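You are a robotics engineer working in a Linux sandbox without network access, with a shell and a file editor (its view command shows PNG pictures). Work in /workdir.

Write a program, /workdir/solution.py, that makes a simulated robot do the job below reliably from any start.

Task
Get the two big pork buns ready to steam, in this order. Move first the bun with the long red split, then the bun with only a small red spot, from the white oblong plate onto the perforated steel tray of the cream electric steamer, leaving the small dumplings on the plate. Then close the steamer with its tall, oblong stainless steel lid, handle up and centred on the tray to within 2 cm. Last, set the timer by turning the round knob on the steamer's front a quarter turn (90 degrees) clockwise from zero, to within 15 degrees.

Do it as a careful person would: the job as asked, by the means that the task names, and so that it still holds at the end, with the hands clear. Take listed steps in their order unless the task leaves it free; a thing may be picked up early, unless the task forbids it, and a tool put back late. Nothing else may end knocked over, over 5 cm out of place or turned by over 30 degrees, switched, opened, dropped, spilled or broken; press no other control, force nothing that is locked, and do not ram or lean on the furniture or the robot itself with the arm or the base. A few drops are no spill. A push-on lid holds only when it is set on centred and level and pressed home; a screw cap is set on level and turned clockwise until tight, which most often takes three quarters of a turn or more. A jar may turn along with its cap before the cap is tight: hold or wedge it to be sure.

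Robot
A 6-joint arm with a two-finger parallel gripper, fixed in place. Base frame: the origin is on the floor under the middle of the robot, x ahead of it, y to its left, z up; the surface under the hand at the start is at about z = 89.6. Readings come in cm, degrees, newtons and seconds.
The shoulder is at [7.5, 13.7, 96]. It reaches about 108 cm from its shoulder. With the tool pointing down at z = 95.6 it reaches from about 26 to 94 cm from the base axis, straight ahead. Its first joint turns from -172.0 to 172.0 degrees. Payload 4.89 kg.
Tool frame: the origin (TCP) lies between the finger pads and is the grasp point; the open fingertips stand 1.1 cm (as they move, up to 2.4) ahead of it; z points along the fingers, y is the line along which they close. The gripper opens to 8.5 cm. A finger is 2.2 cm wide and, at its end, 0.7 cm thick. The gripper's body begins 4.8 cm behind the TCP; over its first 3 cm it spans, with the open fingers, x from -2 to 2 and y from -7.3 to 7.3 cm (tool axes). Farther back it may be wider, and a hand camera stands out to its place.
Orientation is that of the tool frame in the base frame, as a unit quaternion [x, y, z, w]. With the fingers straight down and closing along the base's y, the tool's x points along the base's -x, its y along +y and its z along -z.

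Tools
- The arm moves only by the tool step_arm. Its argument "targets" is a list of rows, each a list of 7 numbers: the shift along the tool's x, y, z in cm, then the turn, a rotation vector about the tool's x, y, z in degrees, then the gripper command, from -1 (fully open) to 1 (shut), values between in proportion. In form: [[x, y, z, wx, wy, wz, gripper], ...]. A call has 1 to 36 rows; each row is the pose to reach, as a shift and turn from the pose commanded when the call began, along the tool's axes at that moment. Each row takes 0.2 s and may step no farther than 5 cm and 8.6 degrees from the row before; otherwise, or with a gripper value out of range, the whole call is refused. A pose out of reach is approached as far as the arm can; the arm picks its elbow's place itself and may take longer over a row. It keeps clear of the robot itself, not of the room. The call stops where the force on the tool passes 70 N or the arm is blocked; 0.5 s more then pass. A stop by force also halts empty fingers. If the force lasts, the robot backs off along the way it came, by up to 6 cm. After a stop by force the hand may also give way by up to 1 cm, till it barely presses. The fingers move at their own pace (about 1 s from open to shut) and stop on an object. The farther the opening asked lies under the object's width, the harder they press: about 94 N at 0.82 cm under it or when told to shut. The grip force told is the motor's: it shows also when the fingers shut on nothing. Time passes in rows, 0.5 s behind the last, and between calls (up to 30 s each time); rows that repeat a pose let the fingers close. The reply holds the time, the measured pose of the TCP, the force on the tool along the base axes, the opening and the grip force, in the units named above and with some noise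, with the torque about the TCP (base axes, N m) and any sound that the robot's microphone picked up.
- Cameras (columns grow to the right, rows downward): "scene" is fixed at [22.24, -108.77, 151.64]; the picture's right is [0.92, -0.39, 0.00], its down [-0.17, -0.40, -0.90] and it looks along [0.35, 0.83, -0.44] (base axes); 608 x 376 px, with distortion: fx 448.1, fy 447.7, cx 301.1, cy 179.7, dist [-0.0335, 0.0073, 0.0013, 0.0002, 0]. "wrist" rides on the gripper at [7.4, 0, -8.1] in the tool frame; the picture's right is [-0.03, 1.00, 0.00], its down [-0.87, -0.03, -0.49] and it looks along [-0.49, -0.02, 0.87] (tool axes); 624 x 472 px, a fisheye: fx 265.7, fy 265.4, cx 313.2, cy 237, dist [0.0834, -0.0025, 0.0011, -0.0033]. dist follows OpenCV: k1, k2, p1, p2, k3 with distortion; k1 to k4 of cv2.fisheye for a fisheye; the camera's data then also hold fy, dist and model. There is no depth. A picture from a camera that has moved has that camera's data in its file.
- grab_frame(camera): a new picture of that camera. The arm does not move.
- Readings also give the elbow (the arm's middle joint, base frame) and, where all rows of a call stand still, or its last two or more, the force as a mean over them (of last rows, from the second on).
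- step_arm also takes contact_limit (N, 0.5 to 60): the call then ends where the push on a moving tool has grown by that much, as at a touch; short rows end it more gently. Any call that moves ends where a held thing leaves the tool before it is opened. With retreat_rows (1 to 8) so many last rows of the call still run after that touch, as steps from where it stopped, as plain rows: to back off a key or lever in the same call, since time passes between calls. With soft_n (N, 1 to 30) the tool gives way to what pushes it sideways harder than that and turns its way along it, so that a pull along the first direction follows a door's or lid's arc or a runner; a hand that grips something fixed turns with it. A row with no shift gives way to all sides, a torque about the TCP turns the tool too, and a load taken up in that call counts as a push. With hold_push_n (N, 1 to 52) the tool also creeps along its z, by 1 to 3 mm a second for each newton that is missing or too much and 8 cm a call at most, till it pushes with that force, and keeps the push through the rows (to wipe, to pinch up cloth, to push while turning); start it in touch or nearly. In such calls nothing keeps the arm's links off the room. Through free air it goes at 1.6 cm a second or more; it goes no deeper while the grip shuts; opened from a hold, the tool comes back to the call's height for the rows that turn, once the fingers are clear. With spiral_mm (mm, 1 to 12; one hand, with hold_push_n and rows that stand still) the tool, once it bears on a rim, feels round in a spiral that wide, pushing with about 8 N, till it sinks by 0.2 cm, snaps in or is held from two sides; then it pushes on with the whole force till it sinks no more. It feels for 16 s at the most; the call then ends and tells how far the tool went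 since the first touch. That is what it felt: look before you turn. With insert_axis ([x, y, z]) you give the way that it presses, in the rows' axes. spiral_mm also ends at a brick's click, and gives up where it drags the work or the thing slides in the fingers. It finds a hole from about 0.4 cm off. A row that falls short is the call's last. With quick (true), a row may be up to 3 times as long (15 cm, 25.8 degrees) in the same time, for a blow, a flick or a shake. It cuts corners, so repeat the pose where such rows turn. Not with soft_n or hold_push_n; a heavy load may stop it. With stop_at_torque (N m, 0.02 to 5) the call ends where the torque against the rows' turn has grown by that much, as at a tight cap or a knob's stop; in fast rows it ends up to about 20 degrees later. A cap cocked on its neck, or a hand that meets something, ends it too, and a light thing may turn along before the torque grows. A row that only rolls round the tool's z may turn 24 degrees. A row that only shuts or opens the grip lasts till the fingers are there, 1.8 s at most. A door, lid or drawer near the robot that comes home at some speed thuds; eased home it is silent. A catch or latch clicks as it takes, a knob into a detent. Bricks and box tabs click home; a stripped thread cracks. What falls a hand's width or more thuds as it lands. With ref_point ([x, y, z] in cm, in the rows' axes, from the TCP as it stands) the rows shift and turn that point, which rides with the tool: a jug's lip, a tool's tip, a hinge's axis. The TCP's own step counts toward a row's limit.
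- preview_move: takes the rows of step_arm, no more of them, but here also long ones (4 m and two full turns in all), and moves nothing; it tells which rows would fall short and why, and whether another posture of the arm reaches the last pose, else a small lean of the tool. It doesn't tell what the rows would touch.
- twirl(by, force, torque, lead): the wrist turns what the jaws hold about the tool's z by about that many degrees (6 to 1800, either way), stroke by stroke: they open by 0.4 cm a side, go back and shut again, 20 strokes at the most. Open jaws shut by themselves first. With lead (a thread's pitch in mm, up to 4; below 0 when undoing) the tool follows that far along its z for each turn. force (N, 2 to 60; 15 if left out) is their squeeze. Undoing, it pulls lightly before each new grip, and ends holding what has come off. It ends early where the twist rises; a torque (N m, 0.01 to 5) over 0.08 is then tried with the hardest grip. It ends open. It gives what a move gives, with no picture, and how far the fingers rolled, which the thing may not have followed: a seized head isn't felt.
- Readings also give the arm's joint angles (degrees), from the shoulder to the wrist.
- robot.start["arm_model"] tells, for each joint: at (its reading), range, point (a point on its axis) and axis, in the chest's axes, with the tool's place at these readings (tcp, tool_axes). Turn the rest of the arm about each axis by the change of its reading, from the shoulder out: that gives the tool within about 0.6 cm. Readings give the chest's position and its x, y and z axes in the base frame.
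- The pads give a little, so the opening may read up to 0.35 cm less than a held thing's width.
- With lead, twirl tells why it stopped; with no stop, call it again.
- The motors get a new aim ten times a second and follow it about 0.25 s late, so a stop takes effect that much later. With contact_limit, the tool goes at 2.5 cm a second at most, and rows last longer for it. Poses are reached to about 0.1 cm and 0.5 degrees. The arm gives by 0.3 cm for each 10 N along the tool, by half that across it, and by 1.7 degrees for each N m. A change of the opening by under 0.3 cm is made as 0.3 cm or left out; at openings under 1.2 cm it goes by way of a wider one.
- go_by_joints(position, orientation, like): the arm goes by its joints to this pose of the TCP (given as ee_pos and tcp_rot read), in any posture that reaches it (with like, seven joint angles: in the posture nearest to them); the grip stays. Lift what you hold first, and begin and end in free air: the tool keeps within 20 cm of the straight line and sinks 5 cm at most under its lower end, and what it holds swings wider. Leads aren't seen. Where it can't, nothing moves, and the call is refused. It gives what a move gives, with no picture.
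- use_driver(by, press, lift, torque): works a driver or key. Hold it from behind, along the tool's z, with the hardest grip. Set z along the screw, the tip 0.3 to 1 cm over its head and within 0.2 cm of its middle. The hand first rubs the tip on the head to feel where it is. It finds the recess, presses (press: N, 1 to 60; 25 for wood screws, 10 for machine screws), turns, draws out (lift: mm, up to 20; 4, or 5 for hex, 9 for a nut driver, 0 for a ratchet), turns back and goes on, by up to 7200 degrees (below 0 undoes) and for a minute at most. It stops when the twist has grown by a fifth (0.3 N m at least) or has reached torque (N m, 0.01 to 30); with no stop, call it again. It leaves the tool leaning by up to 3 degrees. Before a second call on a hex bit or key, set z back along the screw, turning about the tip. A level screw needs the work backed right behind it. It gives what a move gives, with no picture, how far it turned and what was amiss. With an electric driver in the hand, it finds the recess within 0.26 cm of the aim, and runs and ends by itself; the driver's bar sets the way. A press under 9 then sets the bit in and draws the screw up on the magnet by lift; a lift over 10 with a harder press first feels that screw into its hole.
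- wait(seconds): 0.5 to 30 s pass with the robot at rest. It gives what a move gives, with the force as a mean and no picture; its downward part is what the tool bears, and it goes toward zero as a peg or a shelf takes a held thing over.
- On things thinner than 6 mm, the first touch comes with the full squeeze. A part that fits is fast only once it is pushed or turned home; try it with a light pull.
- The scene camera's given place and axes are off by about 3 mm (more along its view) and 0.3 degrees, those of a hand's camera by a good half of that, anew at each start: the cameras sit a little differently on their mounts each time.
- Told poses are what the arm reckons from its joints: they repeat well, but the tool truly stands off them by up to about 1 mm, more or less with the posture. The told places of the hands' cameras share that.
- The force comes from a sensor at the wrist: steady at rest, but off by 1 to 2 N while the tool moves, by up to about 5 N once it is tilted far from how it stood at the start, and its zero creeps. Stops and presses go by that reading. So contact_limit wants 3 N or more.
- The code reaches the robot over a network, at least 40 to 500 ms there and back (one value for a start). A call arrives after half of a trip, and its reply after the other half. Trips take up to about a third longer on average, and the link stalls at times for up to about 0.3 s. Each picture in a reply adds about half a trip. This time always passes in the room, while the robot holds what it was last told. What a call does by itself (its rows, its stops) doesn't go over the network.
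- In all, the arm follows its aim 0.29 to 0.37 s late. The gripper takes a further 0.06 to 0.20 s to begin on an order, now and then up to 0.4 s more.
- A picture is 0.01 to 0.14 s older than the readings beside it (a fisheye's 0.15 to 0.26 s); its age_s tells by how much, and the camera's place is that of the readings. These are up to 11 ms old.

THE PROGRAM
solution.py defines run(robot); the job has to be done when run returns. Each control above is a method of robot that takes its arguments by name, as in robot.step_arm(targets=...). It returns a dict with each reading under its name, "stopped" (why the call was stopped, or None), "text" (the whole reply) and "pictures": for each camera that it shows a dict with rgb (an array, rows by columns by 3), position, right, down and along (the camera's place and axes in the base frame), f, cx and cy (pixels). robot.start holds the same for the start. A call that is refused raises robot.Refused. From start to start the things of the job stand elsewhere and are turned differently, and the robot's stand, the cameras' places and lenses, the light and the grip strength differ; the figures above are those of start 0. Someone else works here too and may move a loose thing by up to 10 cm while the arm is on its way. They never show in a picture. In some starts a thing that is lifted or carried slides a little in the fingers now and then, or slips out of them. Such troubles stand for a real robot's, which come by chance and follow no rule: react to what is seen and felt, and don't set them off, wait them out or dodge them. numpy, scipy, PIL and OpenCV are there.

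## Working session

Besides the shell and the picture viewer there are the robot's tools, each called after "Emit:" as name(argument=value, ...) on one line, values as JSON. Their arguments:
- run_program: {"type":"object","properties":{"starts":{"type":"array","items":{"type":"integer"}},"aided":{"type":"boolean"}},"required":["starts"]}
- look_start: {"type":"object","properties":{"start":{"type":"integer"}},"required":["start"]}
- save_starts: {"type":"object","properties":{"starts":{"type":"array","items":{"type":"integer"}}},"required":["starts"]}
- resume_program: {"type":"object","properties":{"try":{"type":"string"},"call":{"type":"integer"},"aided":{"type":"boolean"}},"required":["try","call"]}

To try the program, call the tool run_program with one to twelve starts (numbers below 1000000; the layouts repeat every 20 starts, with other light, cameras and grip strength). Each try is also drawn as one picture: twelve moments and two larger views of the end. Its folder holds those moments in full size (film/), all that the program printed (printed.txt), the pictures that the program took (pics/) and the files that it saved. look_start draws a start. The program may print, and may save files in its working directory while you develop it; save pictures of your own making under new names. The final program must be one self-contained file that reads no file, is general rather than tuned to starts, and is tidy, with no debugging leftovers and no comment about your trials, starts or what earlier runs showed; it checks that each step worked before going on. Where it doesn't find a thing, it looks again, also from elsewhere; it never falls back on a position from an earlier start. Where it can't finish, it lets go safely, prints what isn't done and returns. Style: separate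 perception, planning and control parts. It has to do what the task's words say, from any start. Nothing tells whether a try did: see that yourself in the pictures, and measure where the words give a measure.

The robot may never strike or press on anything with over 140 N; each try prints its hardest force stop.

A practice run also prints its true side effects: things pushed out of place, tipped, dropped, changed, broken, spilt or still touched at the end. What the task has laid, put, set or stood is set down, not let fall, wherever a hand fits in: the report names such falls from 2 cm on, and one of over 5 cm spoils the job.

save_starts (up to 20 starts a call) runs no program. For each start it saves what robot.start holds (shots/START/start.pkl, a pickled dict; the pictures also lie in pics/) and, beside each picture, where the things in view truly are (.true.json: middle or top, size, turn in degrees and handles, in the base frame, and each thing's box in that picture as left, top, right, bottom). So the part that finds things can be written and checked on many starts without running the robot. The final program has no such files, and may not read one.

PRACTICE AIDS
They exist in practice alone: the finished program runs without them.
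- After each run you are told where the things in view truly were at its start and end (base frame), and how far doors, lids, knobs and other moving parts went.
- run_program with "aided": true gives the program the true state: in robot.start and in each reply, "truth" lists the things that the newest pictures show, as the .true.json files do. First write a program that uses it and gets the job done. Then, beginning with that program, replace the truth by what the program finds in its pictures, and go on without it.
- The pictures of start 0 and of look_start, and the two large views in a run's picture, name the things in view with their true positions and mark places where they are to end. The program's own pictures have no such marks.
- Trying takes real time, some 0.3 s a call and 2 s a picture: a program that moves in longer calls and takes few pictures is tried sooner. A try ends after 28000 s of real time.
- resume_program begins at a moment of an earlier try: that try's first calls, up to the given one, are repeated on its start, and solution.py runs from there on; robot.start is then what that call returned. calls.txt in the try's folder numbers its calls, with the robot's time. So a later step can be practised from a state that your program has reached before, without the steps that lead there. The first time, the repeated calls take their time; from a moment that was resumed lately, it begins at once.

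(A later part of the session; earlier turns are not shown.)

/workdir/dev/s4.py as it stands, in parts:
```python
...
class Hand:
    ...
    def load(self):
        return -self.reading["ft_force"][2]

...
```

Emit:
run_program(starts=[102,103,104,105,106,107,108,109,110,111,112,113])

```text
start 102: the program ran to its end; ended at 218 s after 127 calls; force stops 0; side effects: none; picture: runs/016_start102/film.png
truly, at the start (base frame, cm): split pork bun middle [73.2, -34.2, 91.7]; steaming tray top [90.5, -12.3, 102.1], turned 86.0 degrees; round pork bun middle [79.0, -34.7, 91.5]; stainless steel steamer lid middle [49.3, -66.1, 98.0], turned -5.0 degrees; steamer timer knob middle [74.9, -7.6, 96.7], turned to 0.0 degrees (shut 0.0, open 270.0)
truly, at the end (base frame, cm): split pork bun middle [93.1, -12.5, 103.7]; stainless steel steamer lid middle [90.1, -12.3, 109.7], turned 86.0 degrees; steamer timer knob middle [74.8, -7.6, 96.7], turned to 90.3 degrees (shut 0.0, open 270.0); keep-warm button middle [75.3, -12.9, 94.9], slid to -0.0 (shut 0.0, open 0.2); start button middle [75.1, -16.4, 94.9], slid to -0.0 (shut 0.0, open 0.2); steaming tray middle [90.5, -12.2, 102.1], turned 86.0 degrees; food steamer middle [90.4, -12.2, 95.6], turned -94.0 degrees; top left unit drawer middle [64.8, -22.6, 76.4], slid to 0.0 (shut 0.0, open 47.5); blue-striped tea towel middle [93.3, -11.9, 89.5], its own corners [[70.1, 3.7, 89.4], [70.3, 3.1, 89.6], [118.1, 0.7, 89.5], [118.0, 1.0, 89.4]], 51% lying open; left browning dial middle [85.7, -34.9, 100.1], turned to 48.0 degrees (shut 0.0, open 240.0); left reheat button middle [86.3, -34.0, 94.5], slid to -0.0 (shut 0.0, open 0.2); shumai dumpling middle [75.4, -39.6, 91.1]; oblong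 dumpling plate middle [76.3, -39.2, 90.5], turned -91.0 degrees; shumai dumpling middle [72.9, -41.6, 91.1]; baking paper middle [75.9, -41.4, 90.0], its own corners [[70.7, -33.5, 90.2], [70.5, -49.1, 90.4], [81.1, -49.2, 89.9], [81.3, -33.7, 90.0]], 100% lying open; left frozen button middle [86.2, -37.2, 94.5], slid to -0.0 (shut 0.0, open 0.2)
truly, parts that move: steamer timer knob turns from 0 (shut) to 270 (open) degrees: 0 at the start, 0 to 90.3 on the way, 90.3 at the end; keep-warm button slides from 0 (shut) to 2 (open) mm: -0 at the start, -0 to -0 on the way, -0 at the end; start button slides from 0 (shut) to 2 (open) mm: -0 at the start, -0 to -0 on the way, -0 at the end; left browning dial turns from 0 (shut) to 240 (open) degrees: 48 at the start, 48 to 48 on the way, 48 at the end; left toaster lever slides from 0 (shut) to 64 (open) mm: -0 at the start, -0 to -0 on the way, -0 at the end; left reheat button slides from 0 (shut) to 2 (open) mm: -0 at the start, -0 to -0 on the way, -0 at the end; left frozen button slides from 0 (shut) to 2 (open) mm: -0 at the start, -0 to -0 on the way, -0 at the end; left stop button slides from 0 (shut) to 2 (open) mm: -0 at the start, -0 to -0 on the way, -0 at the end
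Done: move the bun with the long split onto the tray
Done: move the bun with the small spot onto the tray
Done: close the steamer
Done: set the timer

start 103: the program ran to its end; ended at 226 s after 129 calls; force stops 0; side effects: none; picture: runs/016_start103/film.png
truly, at the start (base frame, cm): split pork bun middle [63.9, -34.7, 91.4]; steaming tray top [82.3, -13.6, 101.8], turned 84.0 degrees; round pork bun middle [69.7, -35.4, 91.2]; stainless steel steamer lid middle [36.7, -71.0, 97.7], turned -7.0 degrees; steamer timer knob middle [66.9, -8.2, 96.4], turned to 0.0 degrees (shut 0.0, open 270.0)
truly, at the end (base frame, cm): stainless steel steamer lid middle [81.9, -13.6, 109.4], turned 84.0 degrees; steamer timer knob middle [66.7, -8.1, 96.4], turned to 90.6 degrees (shut 0.0, open 270.0); keep-warm button middle [66.9, -13.4, 94.6], slid to -0.0 (shut 0.0, open 0.2); start button middle [66.5, -16.9, 94.6], slid to -0.0 (shut 0.0, open 0.2); food steamer middle [82.1, -13.5, 95.3], turned -97.0 degrees; blue-striped tea towel middle [85.0, -13.3, 89.2], its own corners [[62.6, 3.4, 89.2], [62.8, 2.8, 89.3], [110.4, -2.0, 89.3], [110.3, -1.7, 89.2]], 51% lying open; left browning dial middle [76.3, -36.0, 99.9], turned to 48.0 degrees (shut 0.0, open 240.0); shumai dumpling middle [65.9, -40.2, 90.8]; left reheat button middle [77.0, -35.1, 94.3], slid to -0.0 (shut 0.0, open 0.2); oblong dumpling plate middle [66.7, -39.8, 90.2], turned -94.0 degrees; shumai dumpling middle [63.3, -42.0, 90.8]; baking paper middle [66.3, -42.0, 89.8], its own corners [[61.5, -33.9, 90.0], [60.5, -49.2, 90.2], [71.0, -50.2, 89.9], [72.1, -34.6, 89.7]], 100% lying open; shumai dumpling middle [69.5, -41.0, 90.7]; left frozen button middle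 [76.8, -38.2, 94.3], slid to -0.0 (shut 0.0, open 0.2); shumai dumpling middle [66.2, -43.6, 90.9]; shumai dumpling middle [62.9, -46.1, 90.8]
truly, parts that move: steamer timer knob turns from 0 (shut) to 270 (open) degrees: 0 at the start, 0 to 90.7 on the way, 90.6 at the end; keep-warm button slides from 0 (shut) to 2 (open) mm: -0 at the start, -0 to -0 on the way, -0 at the end; start button slides from 0 (shut) to 2 (open) mm: -0 at the start, -0 to -0 on the way, -0 at the end; left browning dial turns from 0 (shut) to 240 (open) degrees: 48 at the start, 48 to 48 on the way, 48 at the end; left toaster lever slides from 0 (shut) to 64 (open) mm: -0 at the start, -0 to -0 on the way, -0 at the end; left reheat button slides from 0 (shut) to 2 (open) mm: -0 at the start, -0 to -0 on the way, -0 at the end; left frozen button slides from 0 (shut) to 2 (open) mm: -0 at the start, -0 to -0 on the way, -0 at the end; left stop button slides from 0 (shut) to 2 (open) mm: -0 at the start, -0 to -0 on the way, -0 at the end
Done: move the bun with the long split onto the tray
Done: move the bun with the small spot onto the tray
Done: close the steamer
Done: set the timer

start 104: the program ran to its end; ended at 231 s after 127 calls; force stops 0; side effects: none; picture: runs/016_start104/film.png
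truly, at the start (base frame, cm): split pork bun middle [71.6, -27.8, 92.2]; steaming tray top [86.1, -3.9, 102.7], turned 93.0 degrees; round pork bun middle [77.4, -27.6, 92.1]; stainless steel steamer lid middle [46.9, -46.5, 98.5], turned -3.0 degrees; steamer timer knob middle [70.0, -1.2, 97.3], turned to 0.0 degrees (shut 0.0, open 270.0)
truly, at the end (base frame, cm): stainless steel steamer lid middle [86.0, -3.9, 110.2], turned 93.0 degrees; steamer timer knob middle [70.0, -1.2, 97.2], turned to 89.8 degrees (shut 0.0, open 270.0); keep-warm button middle [71.1, -6.4, 95.4], slid to -0.0 (shut 0.0, open 0.2); start button middle [71.3, -9.9, 95.4], slid to -0.0 (shut 0.0, open 0.2); food steamer middle [86.1, -3.9, 96.2], turned -87.0 degrees; top left unit drawer middle [61.8, -17.3, 76.9], slid to 0.0 (shut 0.0, open 47.5); blue-striped tea towel middle [88.8, -3.2, 90.1], its own corners [[63.9, 9.5, 90.0], [64.1, 9.0, 90.2], [112.0, 12.3, 90.1], [111.9, 12.6, 90.0]], 51% lying open; left browning dial middle [84.1, -27.0, 100.7], turned to 48.0 degrees (shut 0.0, open 240.0); left reheat button middle [84.5, -25.9, 95.1], slid to -0.0 (shut 0.0, open 0.2); shumai dumpling middle [74.4, -32.9, 91.7]; oblong dumpling plate middle [75.2, -32.3, 91.0], turned -84.0 degrees; shumai dumpling middle [72.2, -35.1, 91.7]; shumai dumpling middle [78.2, -33.0, 91.5]; baking paper middle [75.1, -34.6, 90.6], its own corners [[69.1, -27.4, 90.8], [70.7, -42.8, 91.2], [81.2, -41.8, 90.9], [79.7, -26.3, 90.6]], 100% lying open; left frozen button middle [84.9, -29.1, 95.1], slid to -0.0 (shut 0.0, open 0.2); shumai dumpling middle [75.4, -36.2, 91.8]
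truly, parts that move: steamer timer knob turns from 0 (shut) to 270 (open) degrees: 0 at the start, 0 to 89.8 on the way, 89.8 at the end; keep-warm button slides from 0 (shut) to 2 (open) mm: -0 at the start, -0 to -0 on the way, -0 at the end; start button slides from 0 (shut) to 2 (open) mm: -0 at the start, -0 to -0 on the way, -0 at the end; left browning dial turns from 0 (shut) to 240 (open) degrees: 48 at the start, 48 to 48 on the way, 48 at the end; left reheat button slides from 0 (shut) to 2 (open) mm: -0 at the start, -0 to -0 on the way, -0 at the end; left toaster lever slides from 0 (shut) to 64 (open) mm: -0 at the start, -0 to -0 on the way, -0 at the end; left frozen button slides from 0 (shut) to 2 (open) mm: -0 at the start, -0 to -0 on the way, -0 at the end; left stop button slides from 0 (shut) to 2 (open) mm: -0 at the start, -0 to -0 on the way, -0 at the end
Done: move the bun with the long split onto the tray
Done: move the bun with the small spot onto the tray
Done: close the steamer
Done: set the timer

start 105: the program ran to its end; ended at 240 s after 134 calls; force stops 0; side effects: none; picture: runs/016_start105/film.png
truly, at the start (base frame, cm): split pork bun middle [76.5, -25.2, 91.5]; steaming tray top [89.8, -0.6, 102.0], turned 96.0 degrees; round pork bun middle [82.3, -24.7, 91.4]; stainless steel steamer lid middle [56.5, -29.8, 97.8], turned 6.0 degrees; steamer timer knob middle [73.6, 1.3, 96.6], turned to 0.0 degrees (shut 0.0, open 270.0)
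truly, at the end (base frame, cm): stainless steel steamer lid middle [89.9, -0.7, 109.5], turned 95.0 degrees; steamer timer knob middle [73.5, 1.3, 96.5], turned to 89.6 degrees (shut 0.0, open 270.0); keep-warm button middle [74.9, -3.8, 94.7], slid to -0.0 (shut 0.0, open 0.2); food steamer middle [89.7, -0.6, 95.5], turned -84.0 degrees; blue-striped tea towel middle [92.5, 0.3, 89.4], its own corners [[66.9, 11.7, 89.3], [67.2, 11.1, 89.5], [114.8, 16.9, 89.4], [114.6, 17.2, 89.3]], 51% lying open; left browning dial middle [88.9, -23.8, 100.0], turned to 48.0 degrees (shut 0.0, open 240.0); left reheat button middle [89.3, -22.7, 94.4], slid to -0.0 (shut 0.0, open 0.2); shumai dumpling middle [79.7, -30.3, 91.0]; oblong dumpling plate middle [80.4, -29.6, 90.4], turned -81.0 degrees; shumai dumpling middle [77.5, -32.6, 91.0]; left frozen button middle [89.9, -25.9, 94.4], slid to -0.0 (shut 0.0, open 0.2); baking paper middle [80.5, -32.0, 89.9], its own corners [[74.2, -24.9, 90.0], [76.2, -40.3, 90.5], [86.7, -39.0, 90.3], [84.7, -23.6, 89.9]], 100% lying open; shumai dumpling middle [83.6, -30.3, 90.8]; shumai dumpling middle [80.7, -33.5, 91.1]; shumai dumpling middle [77.9, -36.7, 91.0]; left stop button middle [90.4, -29.0, 94.4], slid to -0.0 (shut 0.0, open 0.2)
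truly, parts that move: steamer timer knob turns from 0 (shut) to 270 (open) degrees: 0 at the start, 0 to 89.6 on the way, 89.6 at the end; left browning dial turns from 0 (shut) to 240 (open) degrees: 48 at the start, 48 to 48 on the way, 48 at the end; left reheat button slides from 0 (shut) to 2 (open) mm: -0 at the start, -0 to -0 on the way, -0 at the end; keep-warm button slides from 0 (shut) to 2 (open) mm: -0 at the start, -0 to -0 on the way, -0 at the end; start button slides from 0 (shut) to 2 (open) mm: -0 at the start, -0 to -0 on the way, -0 at the end; left toaster lever slides from 0 (shut) to 64 (open) mm: -0 at the start, -0 to -0 on the way, -0 at the end; left frozen button slides from 0 (shut) to 2 (open) mm: -0 at the start, -0 to -0 on the way, -0 at the end; left stop button slides from 0 (shut) to 2 (open) mm: -0 at the start, -0 to -0 on the way, -0 at the end
Done: move the bun with the long split onto the tray
Done: move the bun with the small spot onto the tray
Done: close the steamer
Done: set the timer

start 106: the program ran to its end; ended at 231 s after 128 calls; force stops 0; side effects: none; picture: runs/016_start106/film.png
truly, at the start (base frame, cm): split pork bun middle [68.8, -21.4, 93.1]; steaming tray top [82.4, 3.1, 103.5], turned 95.0 degrees; round pork bun middle [74.6, -20.9, 92.9]; stainless steel steamer lid middle [46.7, -58.4, 99.4], turned -5.0 degrees; steamer timer knob middle [66.2, 5.2, 98.1], turned to 0.0 degrees (shut 0.0, open 270.0)
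truly, at the end (base frame, cm): split pork bun middle [85.7, 3.9, 105.1]; stainless steel steamer lid middle [82.1, 3.0, 111.1], turned 95.0 degrees; steamer timer knob middle [66.2, 5.2, 98.1], turned to 90.5 degrees (shut 0.0, open 270.0); keep-warm button middle [67.5, 0.1, 96.3], slid to -0.0 (shut 0.0, open 0.2); start button middle [67.8, -3.4, 96.3], slid to -0.0 (shut 0.0, open 0.2); steaming tray middle [82.5, 3.3, 103.5], turned 96.0 degrees; food steamer middle [82.3, 3.1, 97.0], turned -85.0 degrees; top left unit drawer middle [58.6, -11.3, 77.8], slid to 0.0 (shut 0.0, open 47.5); blue-striped tea towel middle [85.1, 4.0, 90.9], its own corners [[59.7, 15.7, 90.8], [59.9, 15.1, 91.0], [107.6, 20.3, 90.9], [107.5, 20.6, 90.8]], 51% lying open; left browning dial middle [81.2, -20.1, 101.6], turned to 48.0 degrees (shut 0.0, open 240.0); left reheat button middle [81.6, -19.0, 96.0], slid to -0.0 (shut 0.0, open 0.2); shumai dumpling middle [71.8, -26.3, 92.5]; oblong dumpling plate middle [72.6, -25.8, 91.9], turned -82.0 degrees; shumai dumpling middle [69.7, -28.7, 92.5]; baking paper middle [72.6, -28.0, 91.4], its own corners [[66.3, -21.1, 91.6], [68.4, -36.5, 91.7], [78.9, -35.0, 91.4], [76.7, -19.6, 91.4]], 100% lying open; shumai dumpling middle [75.7, -26.3, 92.3]
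truly, parts that move: steamer timer knob turns from 0 (shut) to 270 (open) degrees: 0 at the start, 0 to 90.9 on the way, 90.5 at the end; start button slides from 0 (shut) to 2 (open) mm: -0 at the start, -0 to -0 on the way, -0 at the end; keep-warm button slides from 0 (shut) to 2 (open) mm: -0 at the start, -0 to -0 on the way, -0 at the end; left browning dial turns from 0 (shut) to 240 (open) degrees: 48 at the start, 48 to 48 on the way, 48 at the end; left reheat button slides from 0 (shut) to 2 (open) mm: -0 at the start, -0 to -0 on the way, -0 at the end; left frozen button slides from 0 (shut) to 2 (open) mm: -0 at the start, -0 to -0 on the way, -0 at the end; left toaster lever slides from 0 (shut) to 64 (open) mm: -0 at the start, -0 to -0 on the way, -0 at the end; left stop button slides from 0 (shut) to 2 (open) mm: -0 at the start, -0 to -0 on the way, -0 at the end
Done: move the bun with the long split onto the tray
Done: move the bun with the small spot onto the tray
Done: close the steamer
Done: set the timer

start 107: the program ran to its end; ended at 232 s after 128 calls; force stops 0; side effects: none; picture: runs/016_start107/film.png
truly, at the start (base frame, cm): split pork bun middle [66.0, -32.1, 91.8]; steaming tray top [83.6, -10.4, 102.2], turned 85.0 degrees; round pork bun middle [71.8, -32.6, 91.7]; stainless steel steamer lid middle [42.6, -51.9, 98.1], turned 0.0 degrees; steamer timer knob middle [68.1, -5.5, 96.8], turned to 0.0 degrees (shut 0.0, open 270.0); keep-warm button middle [68.5, -10.8, 95.0], slid to -0.0 (shut 0.0, open 0.2); start button middle [68.2, -14.2, 95.0], slid to -0.0 (shut 0.0, open 0.2); steaming tray middle [83.6, -10.4, 102.3], turned 85.0 degrees
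truly, at the end (base frame, cm): stainless steel steamer lid middle [83.4, -10.5, 109.8], turned 85.0 degrees; steamer timer knob middle [68.2, -5.4, 96.8], turned to 92.3 degrees (shut 0.0, open 270.0); keep-warm button middle [68.5, -10.7, 95.0], slid to -0.0 (shut 0.0, open 0.2); food steamer middle [83.6, -10.3, 95.8], turned -95.0 degrees; blue-striped tea towel middle [86.5, -10.0, 89.6], its own corners [[63.5, 6.0, 89.6], [63.6, 5.4, 89.8], [111.5, 2.2, 89.7], [111.4, 2.5, 89.6]], 51% lying open; left browning dial middle [78.4, -33.0, 100.3], turned to 48.0 degrees (shut 0.0, open 240.0); left reheat button middle [79.0, -32.0, 94.7], slid to -0.0 (shut 0.0, open 0.2); shumai dumpling middle [68.1, -37.5, 91.3]; oblong dumpling plate middle [68.9, -37.0, 90.6], turned -92.0 degrees; shumai dumpling middle [65.6, -39.4, 91.2]; baking paper middle [68.5, -39.3, 90.2], its own corners [[63.5, -31.3, 90.3], [63.1, -46.8, 90.9], [73.5, -47.2, 90.4], [74.1, -31.7, 90.2]], 100% lying open; left frozen button middle [79.0, -35.2, 94.7], slid to -0.0 (shut 0.0, open 0.2); shumai dumpling middle [71.9, -38.2, 91.1]; shumai dumpling middle [68.6, -40.9, 91.3]; shumai dumpling middle [65.3, -43.5, 91.2]
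truly, parts that move: steamer timer knob turns from 0 (shut) to 270 (open) degrees: 0 at the start, 0 to 92.3 on the way, 92.3 at the end; keep-warm button slides from 0 (shut) to 2 (open) mm: -0 at the start, -0 to -0 on the way, -0 at the end; start button slides from 0 (shut) to 2 (open) mm: -0 at the start, -0 to -0 on the way, -0 at the end; left browning dial turns from 0 (shut) to 240 (open) degrees: 48 at the start, 48 to 48 on the way, 48 at the end; left toaster lever slides from 0 (shut) to 64 (open) mm: -0 at the start, -0 to -0 on the way, -0 at the end; left reheat button slides from 0 (shut) to 2 (open) mm: -0 at the start, -0 to -0 on the way, -0 at the end; left frozen button slides from 0 (shut) to 2 (open) mm: -0 at the start, -0 to -0 on the way, -0 at the end; left stop button slides from 0 (shut) to 2 (open) mm: -0 at the start, -0 to -0 on the way, -0 at the end
Done: move the bun with the long split onto the tray
Done: move the bun with the small spot onto the tray
Done: close the steamer
Done: set the timer

start 108: the program ran to its end; ended at 254 s after 130 calls; force stops 0; side effects: none; picture: runs/016_start108/film.png
truly, at the start (base frame, cm): split pork bun middle [70.7, -26.7, 92.8]; steaming tray top [84.2, -2.2, 103.3], turned 96.0 degrees; round pork bun middle [76.5, -26.2, 92.7]; stainless steel steamer lid middle [51.7, -47.2, 99.2], turned 5.0 degrees; steamer timer knob middle [68.0, -0.1, 97.9], turned to 0.0 degrees (shut 0.0, open 270.0); keep-warm button middle [69.3, -5.3, 96.1], slid to -0.0 (shut 0.0, open 0.2); start button middle [69.7, -8.8, 96.1], slid to -0.0 (shut 0.0, open 0.2)
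truly, at the end (base frame, cm): stainless steel steamer lid middle [84.0, -2.2, 110.9], turned 95.0 degrees; steamer timer knob middle [67.9, -0.1, 97.9], turned to 90.5 degrees (shut 0.0, open 270.0); keep-warm button middle [69.2, -5.2, 96.1], slid to -0.0 (shut 0.0, open 0.2); start button middle [69.6, -8.7, 96.1], slid to -0.0 (shut 0.0, open 0.2); food steamer middle [84.1, -2.2, 96.8], turned -85.0 degrees; top left unit drawer middle [60.5, -16.6, 77.6], slid to 0.0 (shut 0.0, open 47.5); blue-striped tea towel middle [86.8, -1.4, 90.7], its own corners [[61.4, 10.3, 90.6], [61.7, 9.7, 90.8], [109.4, 15.1, 90.7], [109.2, 15.3, 90.6]], 51% lying open; left browning dial middle [83.1, -25.4, 101.4], turned to 48.0 degrees (shut 0.0, open 240.0); left reheat button middle [83.5, -24.3, 95.8], slid to -0.0 (shut 0.0, open 0.2); shumai dumpling middle [73.8, -31.7, 92.3]; oblong dumpling plate middle [74.5, -31.1, 91.7], turned -82.0 degrees; shumai dumpling middle [71.6, -34.0, 92.3]; baking paper middle [74.5, -33.4, 91.2], its own corners [[68.2, -26.4, 91.3], [70.6, -41.8, 92.0], [80.8, -40.4, 91.4], [78.6, -24.9, 91.2]], 100% lying open; left frozen button middle [84.0, -27.5, 95.8], slid to -0.0 (shut 0.0, open 0.2); shumai dumpling middle [77.8, -31.7, 92.1]; shumai dumpling middle [74.8, -34.9, 92.4]
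truly, parts that move: steamer timer knob turns from 0 (shut) to 270 (open) degrees: 0 at the start, 0 to 90.7 on the way, 90.5 at the end; keep-warm button slides from 0 (shut) to 2 (open) mm: -0 at the start, -0 to -0 on the way, -0 at the end; start button slides from 0 (shut) to 2 (open) mm: -0 at the start, -0 to -0 on the way, -0 at the end; left browning dial turns from 0 (shut) to 240 (open) degrees: 48 at the start, 48 to 48 on the way, 48 at the end; left reheat button slides from 0 (shut) to 2 (open) mm: -0 at the start, -0 to -0 on the way, -0 at the end; left frozen button slides from 0 (shut) to 2 (open) mm: -0 at the start, -0 to -0 on the way, -0 at the end; left toaster lever slides from 0 (shut) to 64 (open) mm: -0 at the start, -0 to -0 on the way, -0 at the end; left stop button slides from 0 (shut) to 2 (open) mm: -0 at the start, -0 to -0 on the way, -0 at the end
Done: move the bun with the long split onto the tray
Done: move the bun with the small spot onto the tray
Done: close the steamer
Done: set the timer

start 109: the program ran to its end; ended at 279 s after 128 calls; force stops 0; side effects: none; picture: runs/016_start109/film.png
truly, at the start (base frame, cm): split pork bun middle [67.6, -23.8, 92.0]; steaming tray top [82.5, -0.1, 102.4], turned 92.0 degrees; round pork bun middle [73.4, -23.6, 91.9]; stainless steel steamer lid middle [44.8, -61.2, 98.3], turned 2.0 degrees; steamer timer knob middle [66.5, 2.9, 97.0], turned to 0.0 degrees (shut 0.0, open 270.0)
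truly, at the end (base frame, cm): stainless steel steamer lid middle [82.3, -0.1, 110.0], turned 92.0 degrees; steamer timer knob middle [66.5, 2.9, 97.0], turned to 90.3 degrees (shut 0.0, open 270.0); keep-warm button middle [67.5, -2.3, 95.2], slid to -0.0 (shut 0.0, open 0.2); start button middle [67.6, -5.8, 95.2], slid to -0.0 (shut 0.0, open 0.2); food steamer middle [82.5, -0.1, 96.0], turned -88.0 degrees; top left unit drawer middle [58.0, -13.1, 76.7], slid to 0.0 (shut 0.0, open 47.5); blue-striped tea towel middle [85.3, 0.6, 89.8], its own corners [[60.6, 13.7, 89.8], [60.8, 13.2, 90.0], [108.7, 15.7, 89.9], [108.6, 15.9, 89.8]], 51% lying open; left browning dial middle [80.1, -23.1, 100.5], turned to 48.0 degrees (shut 0.0, open 240.0); left reheat button middle [80.6, -22.1, 94.9], slid to -0.0 (shut 0.0, open 0.2); shumai dumpling middle [70.4, -28.9, 91.5]; oblong dumpling plate middle [71.1, -28.3, 90.8], turned -85.0 degrees; shumai dumpling middle [68.1, -31.1, 91.5]; baking paper middle [71.0, -30.6, 90.4], its own corners [[65.0, -23.4, 90.6], [66.5, -38.7, 90.8], [77.0, -37.9, 90.6], [75.6, -22.4, 90.4]], 100% lying open; shumai dumpling middle [74.2, -29.1, 91.3]; left frozen button middle [80.9, -25.3, 94.9], slid to -0.0 (shut 0.0, open 0.2); shumai dumpling middle [71.3, -32.2, 91.5]
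truly, parts that move: steamer timer knob turns from 0 (shut) to 270 (open) degrees: 0 at the start, 0 to 91.1 on the way, 90.3 at the end; keep-warm button slides from 0 (shut) to 2 (open) mm: -0 at the start, -0 to -0 on the way, -0 at the end; start button slides from 0 (shut) to 2 (open) mm: -0 at the start, -0 to -0 on the way, -0 at the end; left browning dial turns from 0 (shut) to 240 (open) degrees: 48 at the start, 48 to 48 on the way, 48 at the end; left reheat button slides from 0 (shut) to 2 (open) mm: -0 at the start, -0 to -0 on the way, -0 at the end; left frozen button slides from 0 (shut) to 2 (open) mm: -0 at the start, -0 to -0 on the way, -0 at the end; left toaster lever slides from 0 (shut) to 64 (open) mm: -0 at the start, -0 to -0 on the way, -0 at the end; left stop button slides from 0 (shut) to 2 (open) mm: -0 at the start, -0 to -0 on the way, -0 at the end
Done: move the bun with the long split onto the tray
Done: move the bun with the small spot onto the tray
Done: close the steamer
Done: set the timer

start 110: the program ran to its end; ended at 214 s after 129 calls; force stops 0; side effects: none; picture: runs/016_start110/film.png
truly, at the start (base frame, cm): split pork bun middle [77.5, -20.0, 91.5]; steaming tray top [91.0, 4.6, 101.9], turned 96.0 degrees; round pork bun middle [83.3, -19.5, 91.3]; stainless steel steamer lid middle [53.1, -41.4, 97.8], turned 6.0 degrees; steamer timer knob middle [74.8, 6.6, 96.5], turned to 0.0 degrees (shut 0.0, open 270.0)
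truly, at the end (base frame, cm): stainless steel steamer lid middle [90.9, 4.5, 109.5], turned 96.0 degrees; steamer timer knob middle [74.8, 6.6, 96.5], turned to 90.4 degrees (shut 0.0, open 270.0); keep-warm button middle [76.1, 1.4, 94.7], slid to -0.0 (shut 0.0, open 0.2); start button middle [76.4, -2.1, 94.6], slid to -0.0 (shut 0.0, open 0.2); food steamer middle [90.9, 4.6, 95.4], turned -84.0 degrees; top left unit drawer middle [67.3, -9.9, 76.2], slid to 0.0 (shut 0.0, open 47.5); blue-striped tea towel middle [93.6, 5.4, 89.3], its own corners [[68.1, 17.0, 89.2], [68.4, 16.4, 89.4], [116.1, 22.0, 89.3], [115.9, 22.2, 89.2]], 51% lying open; left browning dial middle [89.9, -18.6, 100.0], turned to 48.0 degrees (shut 0.0, open 240.0); left reheat button middle [90.3, -17.5, 94.4], slid to -0.0 (shut 0.0, open 0.2); shumai dumpling middle [80.6, -24.9, 90.9]; oblong dumpling plate middle [81.4, -24.3, 90.3], turned -82.0 degrees; shumai dumpling middle [78.5, -27.3, 90.9]; baking paper middle [81.4, -26.6, 89.8], its own corners [[75.0, -19.7, 90.0], [77.3, -35.1, 90.3], [87.8, -33.5, 90.1], [85.4, -18.1, 89.8]], 100% lying open; shumai dumpling middle [84.5, -24.9, 90.7]; left frozen button middle [90.9, -20.7, 94.4], slid to -0.0 (shut 0.0, open 0.2); shumai dumpling middle [81.7, -28.2, 91.0]
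truly, parts that move: steamer timer knob turns from 0 (shut) to 270 (open) degrees: 0 at the start, 0 to 90.5 on the way, 90.4 at the end; start button slides from 0 (shut) to 2 (open) mm: -0 at the start, -0 to -0 on the way, -0 at the end; keep-warm button slides from 0 (shut) to 2 (open) mm: -0 at the start, -0 to -0 on the way, -0 at the end; left browning dial turns from 0 (shut) to 240 (open) degrees: 48 at the start, 48 to 48 on the way, 48 at the end; left reheat button slides from 0 (shut) to 2 (open) mm: -0 at the start, -0 to -0 on the way, -0 at the end; left frozen button slides from 0 (shut) to 2 (open) mm: -0 at the start, -0 to -0 on the way, -0 at the end; left toaster lever slides from 0 (shut) to 64 (open) mm: -0 at the start, -0 to -0 on the way, -0 at the end; left stop button slides from 0 (shut) to 2 (open) mm: -0 at the start, -0 to -0 on the way, -0 at the end
Done: move the bun with the long split onto the tray
Done: move the bun with the small spot onto the tray
Done: close the steamer
Done: set the timer

start 111: the program ran to its end; ended at 243 s after 130 calls; force stops 0; side effects: none; picture: runs/016_start111/film.png
truly, at the start (base frame, cm): split pork bun middle [73.2, -20.1, 92.9]; steaming tray top [87.4, 4.0, 103.4], turned 94.0 degrees; round pork bun middle [79.0, -19.8, 92.8]; stainless steel steamer lid middle [52.9, -46.8, 99.2], turned -1.0 degrees; steamer timer knob middle [71.3, 6.5, 98.0], turned to 0.0 degrees (shut 0.0, open 270.0)
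truly, at the end (base frame, cm): stainless steel steamer lid middle [87.2, 4.1, 110.9], turned 94.0 degrees; steamer timer knob middle [71.2, 6.6, 97.9], turned to 90.0 degrees (shut 0.0, open 270.0); keep-warm button middle [72.4, 1.4, 96.1], slid to -0.0 (shut 0.0, open 0.2); start button middle [72.6, -2.1, 96.1], slid to -0.0 (shut 0.0, open 0.2); food steamer middle [87.3, 4.0, 96.9], turned -86.0 degrees; top left unit drawer middle [63.2, -9.7, 77.6], slid to 0.0 (shut 0.0, open 47.5); blue-striped tea towel middle [90.1, 4.8, 90.7], its own corners [[65.0, 17.2, 90.7], [65.2, 16.6, 90.9], [113.1, 20.6, 90.8], [112.9, 20.8, 90.7]], 51% lying open; left browning dial middle [85.6, -19.1, 101.4], turned to 48.0 degrees (shut 0.0, open 240.0); left reheat button middle [86.0, -18.1, 95.8], slid to -0.0 (shut 0.0, open 0.2); shumai dumpling middle [76.1, -25.1, 92.4]; oblong dumpling plate middle [76.8, -24.6, 91.8], turned -83.0 degrees; shumai dumpling middle [73.9, -27.4, 92.4]; baking paper middle [76.8, -26.9, 91.3], its own corners [[70.6, -19.8, 91.5], [72.5, -35.1, 91.8], [82.9, -34.0, 91.5], [81.2, -18.5, 91.3]], 100% lying open; shumai dumpling middle [79.9, -25.2, 92.2]; left frozen button middle [86.4, -21.2, 95.8], slid to -0.0 (shut 0.0, open 0.2); shumai dumpling middle [77.1, -28.4, 92.5]
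truly, parts that move: steamer timer knob turns from 0 (shut) to 270 (open) degrees: 0 at the start, 0 to 90 on the way, 90 at the end; start button slides from 0 (shut) to 2 (open) mm: -0 at the start, -0 to -0 on the way, -0 at the end; keep-warm button slides from 0 (shut) to 2 (open) mm: -0 at the start, -0 to -0 on the way, -0 at the end; left browning dial turns from 0 (shut) to 240 (open) degrees: 48 at the start, 48 to 48 on the way, 48 at the end; left reheat button slides from 0 (shut) to 2 (open) mm: -0 at the start, -0 to -0 on the way, -0 at the end; left frozen button slides from 0 (shut) to 2 (open) mm: -0 at the start, -0 to -0 on the way, -0 at the end; left toaster lever slides from 0 (shut) to 64 (open) mm: -0 at the start, -0 to -0 on the way, -0 at the end; left stop button slides from 0 (shut) to 2 (open) mm: -0 at the start, -0 to -0 on the way, -0 at the end
Done: move the bun with the long split onto the tray
Done: move the bun with the small spot onto the tray
Done: close the steamer
Done: set the timer

start 112: the program ran to its end; ended at 244 s after 129 calls; force stops 0; side effects: none; picture: runs/016_start112/film.png
truly, at the start (base frame, cm): split pork bun middle [67.5, -27.8, 92.1]; steaming tray top [83.6, -4.9, 102.6], turned 89.0 degrees; round pork bun middle [73.4, -27.9, 92.0]; stainless steel steamer lid middle [43.3, -41.0, 98.4], turned 2.0 degrees; steamer timer knob middle [67.8, -1.1, 97.2], turned to 0.0 degrees (shut 0.0, open 270.0)
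truly, at the end (base frame, cm): stainless steel steamer lid middle [83.5, -4.9, 110.1], turned 89.0 degrees; steamer timer knob middle [67.7, -1.1, 97.1], turned to 89.7 degrees (shut 0.0, open 270.0); keep-warm button middle [68.5, -6.3, 95.3], slid to -0.0 (shut 0.0, open 0.2); start button middle [68.4, -9.8, 95.3], slid to -0.0 (shut 0.0, open 0.2); food steamer middle [83.5, -4.9, 96.1], turned -91.0 degrees; top left unit drawer middle [58.5, -16.6, 76.8], slid to 0.0 (shut 0.0, open 47.5); blue-striped tea towel middle [86.4, -4.4, 89.9], its own corners [[62.4, 10.0, 89.9], [62.5, 9.4, 90.1], [110.5, 9.6, 90.0], [110.4, 9.8, 89.9]], 51% lying open; left browning dial middle [80.0, -27.8, 100.6], turned to 48.0 degrees (shut 0.0, open 240.0); left reheat button middle [80.5, -26.8, 95.0], slid to -0.0 (shut 0.0, open 0.2); shumai dumpling middle [70.0, -33.1, 91.6]; oblong dumpling plate middle [70.8, -32.5, 90.9], turned -88.0 degrees; shumai dumpling middle [67.7, -35.2, 91.5]; baking paper middle [70.6, -34.8, 90.5], its own corners [[65.0, -27.2, 90.6], [65.6, -42.8, 90.8], [76.1, -42.4, 90.6], [75.6, -26.9, 90.5]], 100% lying open; left frozen button middle [80.7, -30.0, 95.0], slid to -0.0 (shut 0.0, open 0.2); shumai dumpling middle [74.0, -33.5, 91.4]; shumai dumpling middle [70.7, -36.4, 91.6]
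truly, parts that move: steamer timer knob turns from 0 (shut) to 270 (open) degrees: 0 at the start, 0 to 90.4 on the way, 89.7 at the end; keep-warm button slides from 0 (shut) to 2 (open) mm: -0 at the start, -0 to -0 on the way, -0 at the end; start button slides from 0 (shut) to 2 (open) mm: -0 at the start, -0 to -0 on the way, -0 at the end; left browning dial turns from 0 (shut) to 240 (open) degrees: 48 at the start, 48 to 48 on the way, 48 at the end; left reheat button slides from 0 (shut) to 2 (open) mm: -0 at the start, -0 to -0 on the way, -0 at the end; left frozen button slides from 0 (shut) to 2 (open) mm: -0 at the start, -0 to -0 on the way, -0 at the end; left toaster lever slides from 0 (shut) to 64 (open) mm: -0 at the start, -0 to -0 on the way, -0 at the end; left stop button slides from 0 (shut) to 2 (open) mm: -0 at the start, -0 to -0 on the way, -0 at the end
Done: move the bun with the long split onto the tray
Done: move the bun with the small spot onto the tray
Done: close the steamer
Done: set the timer

start 113: the program ran to its end; ended at 246 s after 135 calls; force stops 0; side effects: none; picture: runs/016_start113/film.png
truly, at the start (base frame, cm): split pork bun middle [70.6, -20.9, 92.8]; steaming tray top [84.9, 3.2, 103.3], turned 94.0 degrees; round pork bun middle [76.4, -20.6, 92.7]; stainless steel steamer lid middle [51.2, -23.8, 99.1], turned -6.0 degrees; steamer timer knob middle [68.8, 5.8, 97.9], turned to 0.0 degrees (shut 0.0, open 270.0)
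truly, at the end (base frame, cm): stainless steel steamer lid middle [84.9, 3.0, 110.8], turned 93.0 degrees; steamer timer knob middle [68.8, 5.8, 97.8], turned to 89.6 degrees (shut 0.0, open 270.0); keep-warm button middle [69.9, 0.6, 96.0], slid to -0.0 (shut 0.0, open 0.2); start button middle [70.2, -2.9, 96.0], slid to -0.0 (shut 0.0, open 0.2); food steamer middle [84.8, 3.2, 96.8], turned -86.0 degrees; top left unit drawer middle [60.7, -10.4, 77.5], slid to 0.0 (shut 0.0, open 47.5); blue-striped tea towel middle [87.6, 3.9, 90.7], its own corners [[62.6, 16.4, 90.6], [62.8, 15.8, 90.8], [110.7, 19.6, 90.7], [110.5, 19.8, 90.6]], 51% lying open; left browning dial middle [83.1, -20.0, 101.3], turned to 48.0 degrees (shut 0.0, open 240.0); left reheat button middle [83.5, -18.9, 95.7], slid to -0.0 (shut 0.0, open 0.2); shumai dumpling middle [73.5, -25.9, 92.3]; oblong dumpling plate middle [74.3, -25.4, 91.7], turned -84.0 degrees; shumai dumpling middle [71.3, -28.2, 92.3]; baking paper middle [74.2, -27.6, 91.2], its own corners [[68.1, -20.5, 91.3], [69.9, -35.9, 91.7], [80.3, -34.8, 91.5], [78.6, -19.3, 91.2]], 100% lying open; shumai dumpling middle [77.4, -26.0, 92.1]; left frozen button middle [83.9, -22.1, 95.7], slid to -0.0 (shut 0.0, open 0.2); shumai dumpling middle [74.5, -29.2, 92.4]
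truly, parts that move: steamer timer knob turns from 0 (shut) to 270 (open) degrees: 0 at the start, 0 to 90.9 on the way, 89.6 at the end; start button slides from 0 (shut) to 2 (open) mm: -0 at the start, -0 to -0 on the way, -0 at the end; keep-warm button slides from 0 (shut) to 2 (open) mm: -0 at the start, -0 to -0 on the way, -0 at the end; left browning dial turns from 0 (shut) to 240 (open) degrees: 48 at the start, 48 to 48 on the way, 48 at the end; left reheat button slides from 0 (shut) to 2 (open) mm: -0 at the start, -0 to -0 on the way, -0 at the end; left frozen button slides from 0 (shut) to 2 (open) mm: -0 at the start, -0 to -0 on the way, -0 at the end; left toaster lever slides from 0 (shut) to 64 (open) mm: -0 at the start, -0 to -0 on the way, -0 at the end; left stop button slides from 0 (shut) to 2 (open) mm: -0 at the start, -0 to -0 on the way, -0 at the end
Done: move the bun with the long split onto the tray
Done: move the bun with the small spot onto the tray
Done: close the steamer
Done: set the timer
```

```bash
cd /workdir && cat runs/015_start100/pics/061_wrist.json | head -c 700; echo; cat > dev/tray.py <<'E'
import sys,glob,json,numpy as np,cv2
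tiles=[]
for pre in sys.argv[1:]:
  for d in sorted(glob.glob(f'/workdir/runs/{pre}_*')):
    js=sorted(glob.glob(d+'/pics/*_wrist.json'))
    J=[json.load(open(j)) for j in js]
    P=np.array([j['position'] for j in J]); A=np.array([j['along'] for j in J])
    ref=2
    same=[i for i in range(3,len(J)) if np.linalg.norm(P[i]-P[ref])<2.5 and A[i]@A[ref]>0.995]
    row=[]
    for i in (same[0],same[-1]) if same else ():
        im=cv2.imread(js[i][:-4]+'png')[20:300,200:430]
        im=cv2.resize(im,(184,224),interpolation=cv2.INTER_AREA)
        cv2.putText(im,d.split('start')[-1]+' '+js[i].split('/')[-1][:3],(2,14),0,0.5,(0,255,255),1)
        row.append(im)
    print(d.split('/')[-1],len(J),same)
    if row: tiles.append(np.hstack(row))
while len(tiles)%4: tiles.append(np.zeros_like(tiles[0]))
cv2.imwrite('/workdir/dev/v.png',np.vstack([np.hstack(tiles[i:i+4]) for i in range(0,len(tiles),4)]))
E
python3 dev/tray.py 015 016
```

```text
{"position": [70.34, 0.23, 125.7], "right": [-0.04, 0.9989, 0.0261], "down": [0.7074, 0.01, 0.7068], "along": [0.7057, 0.0468, -0.7069], "f": 257.1, "cx": 305.2, "cy": 231.0, "fy": 256.8, "dist": [0.0713, -0.0049, 0.0045, -0.0029], "model": "fisheye", "age_s": 0.184}
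015_start100 28 [11, 16, 17, 18]
015_start101 27 [10, 15, 16, 17]
016_start102 27 [10, 15, 16, 17]
016_start103 27 [10, 15, 16, 17]
016_start104 27 [10, 15, 16, 17]
016_start105 28 [10, 15, 16, 17]
016_start106 27 [10, 15, 16, 17]
016_start107 27 [10, 15, 16, 17]
016_start108 27 [10, 15, 16, 17]
016_start109 27 [10, 15, 16, 17]
016_start110 27 [10, 15, 16, 17]
016_start111 27 [10, 15, 16, 17]
016_start112 27 [10, 15, 16, 17]
016_start113 29 [10, 15, 16, 17]
```

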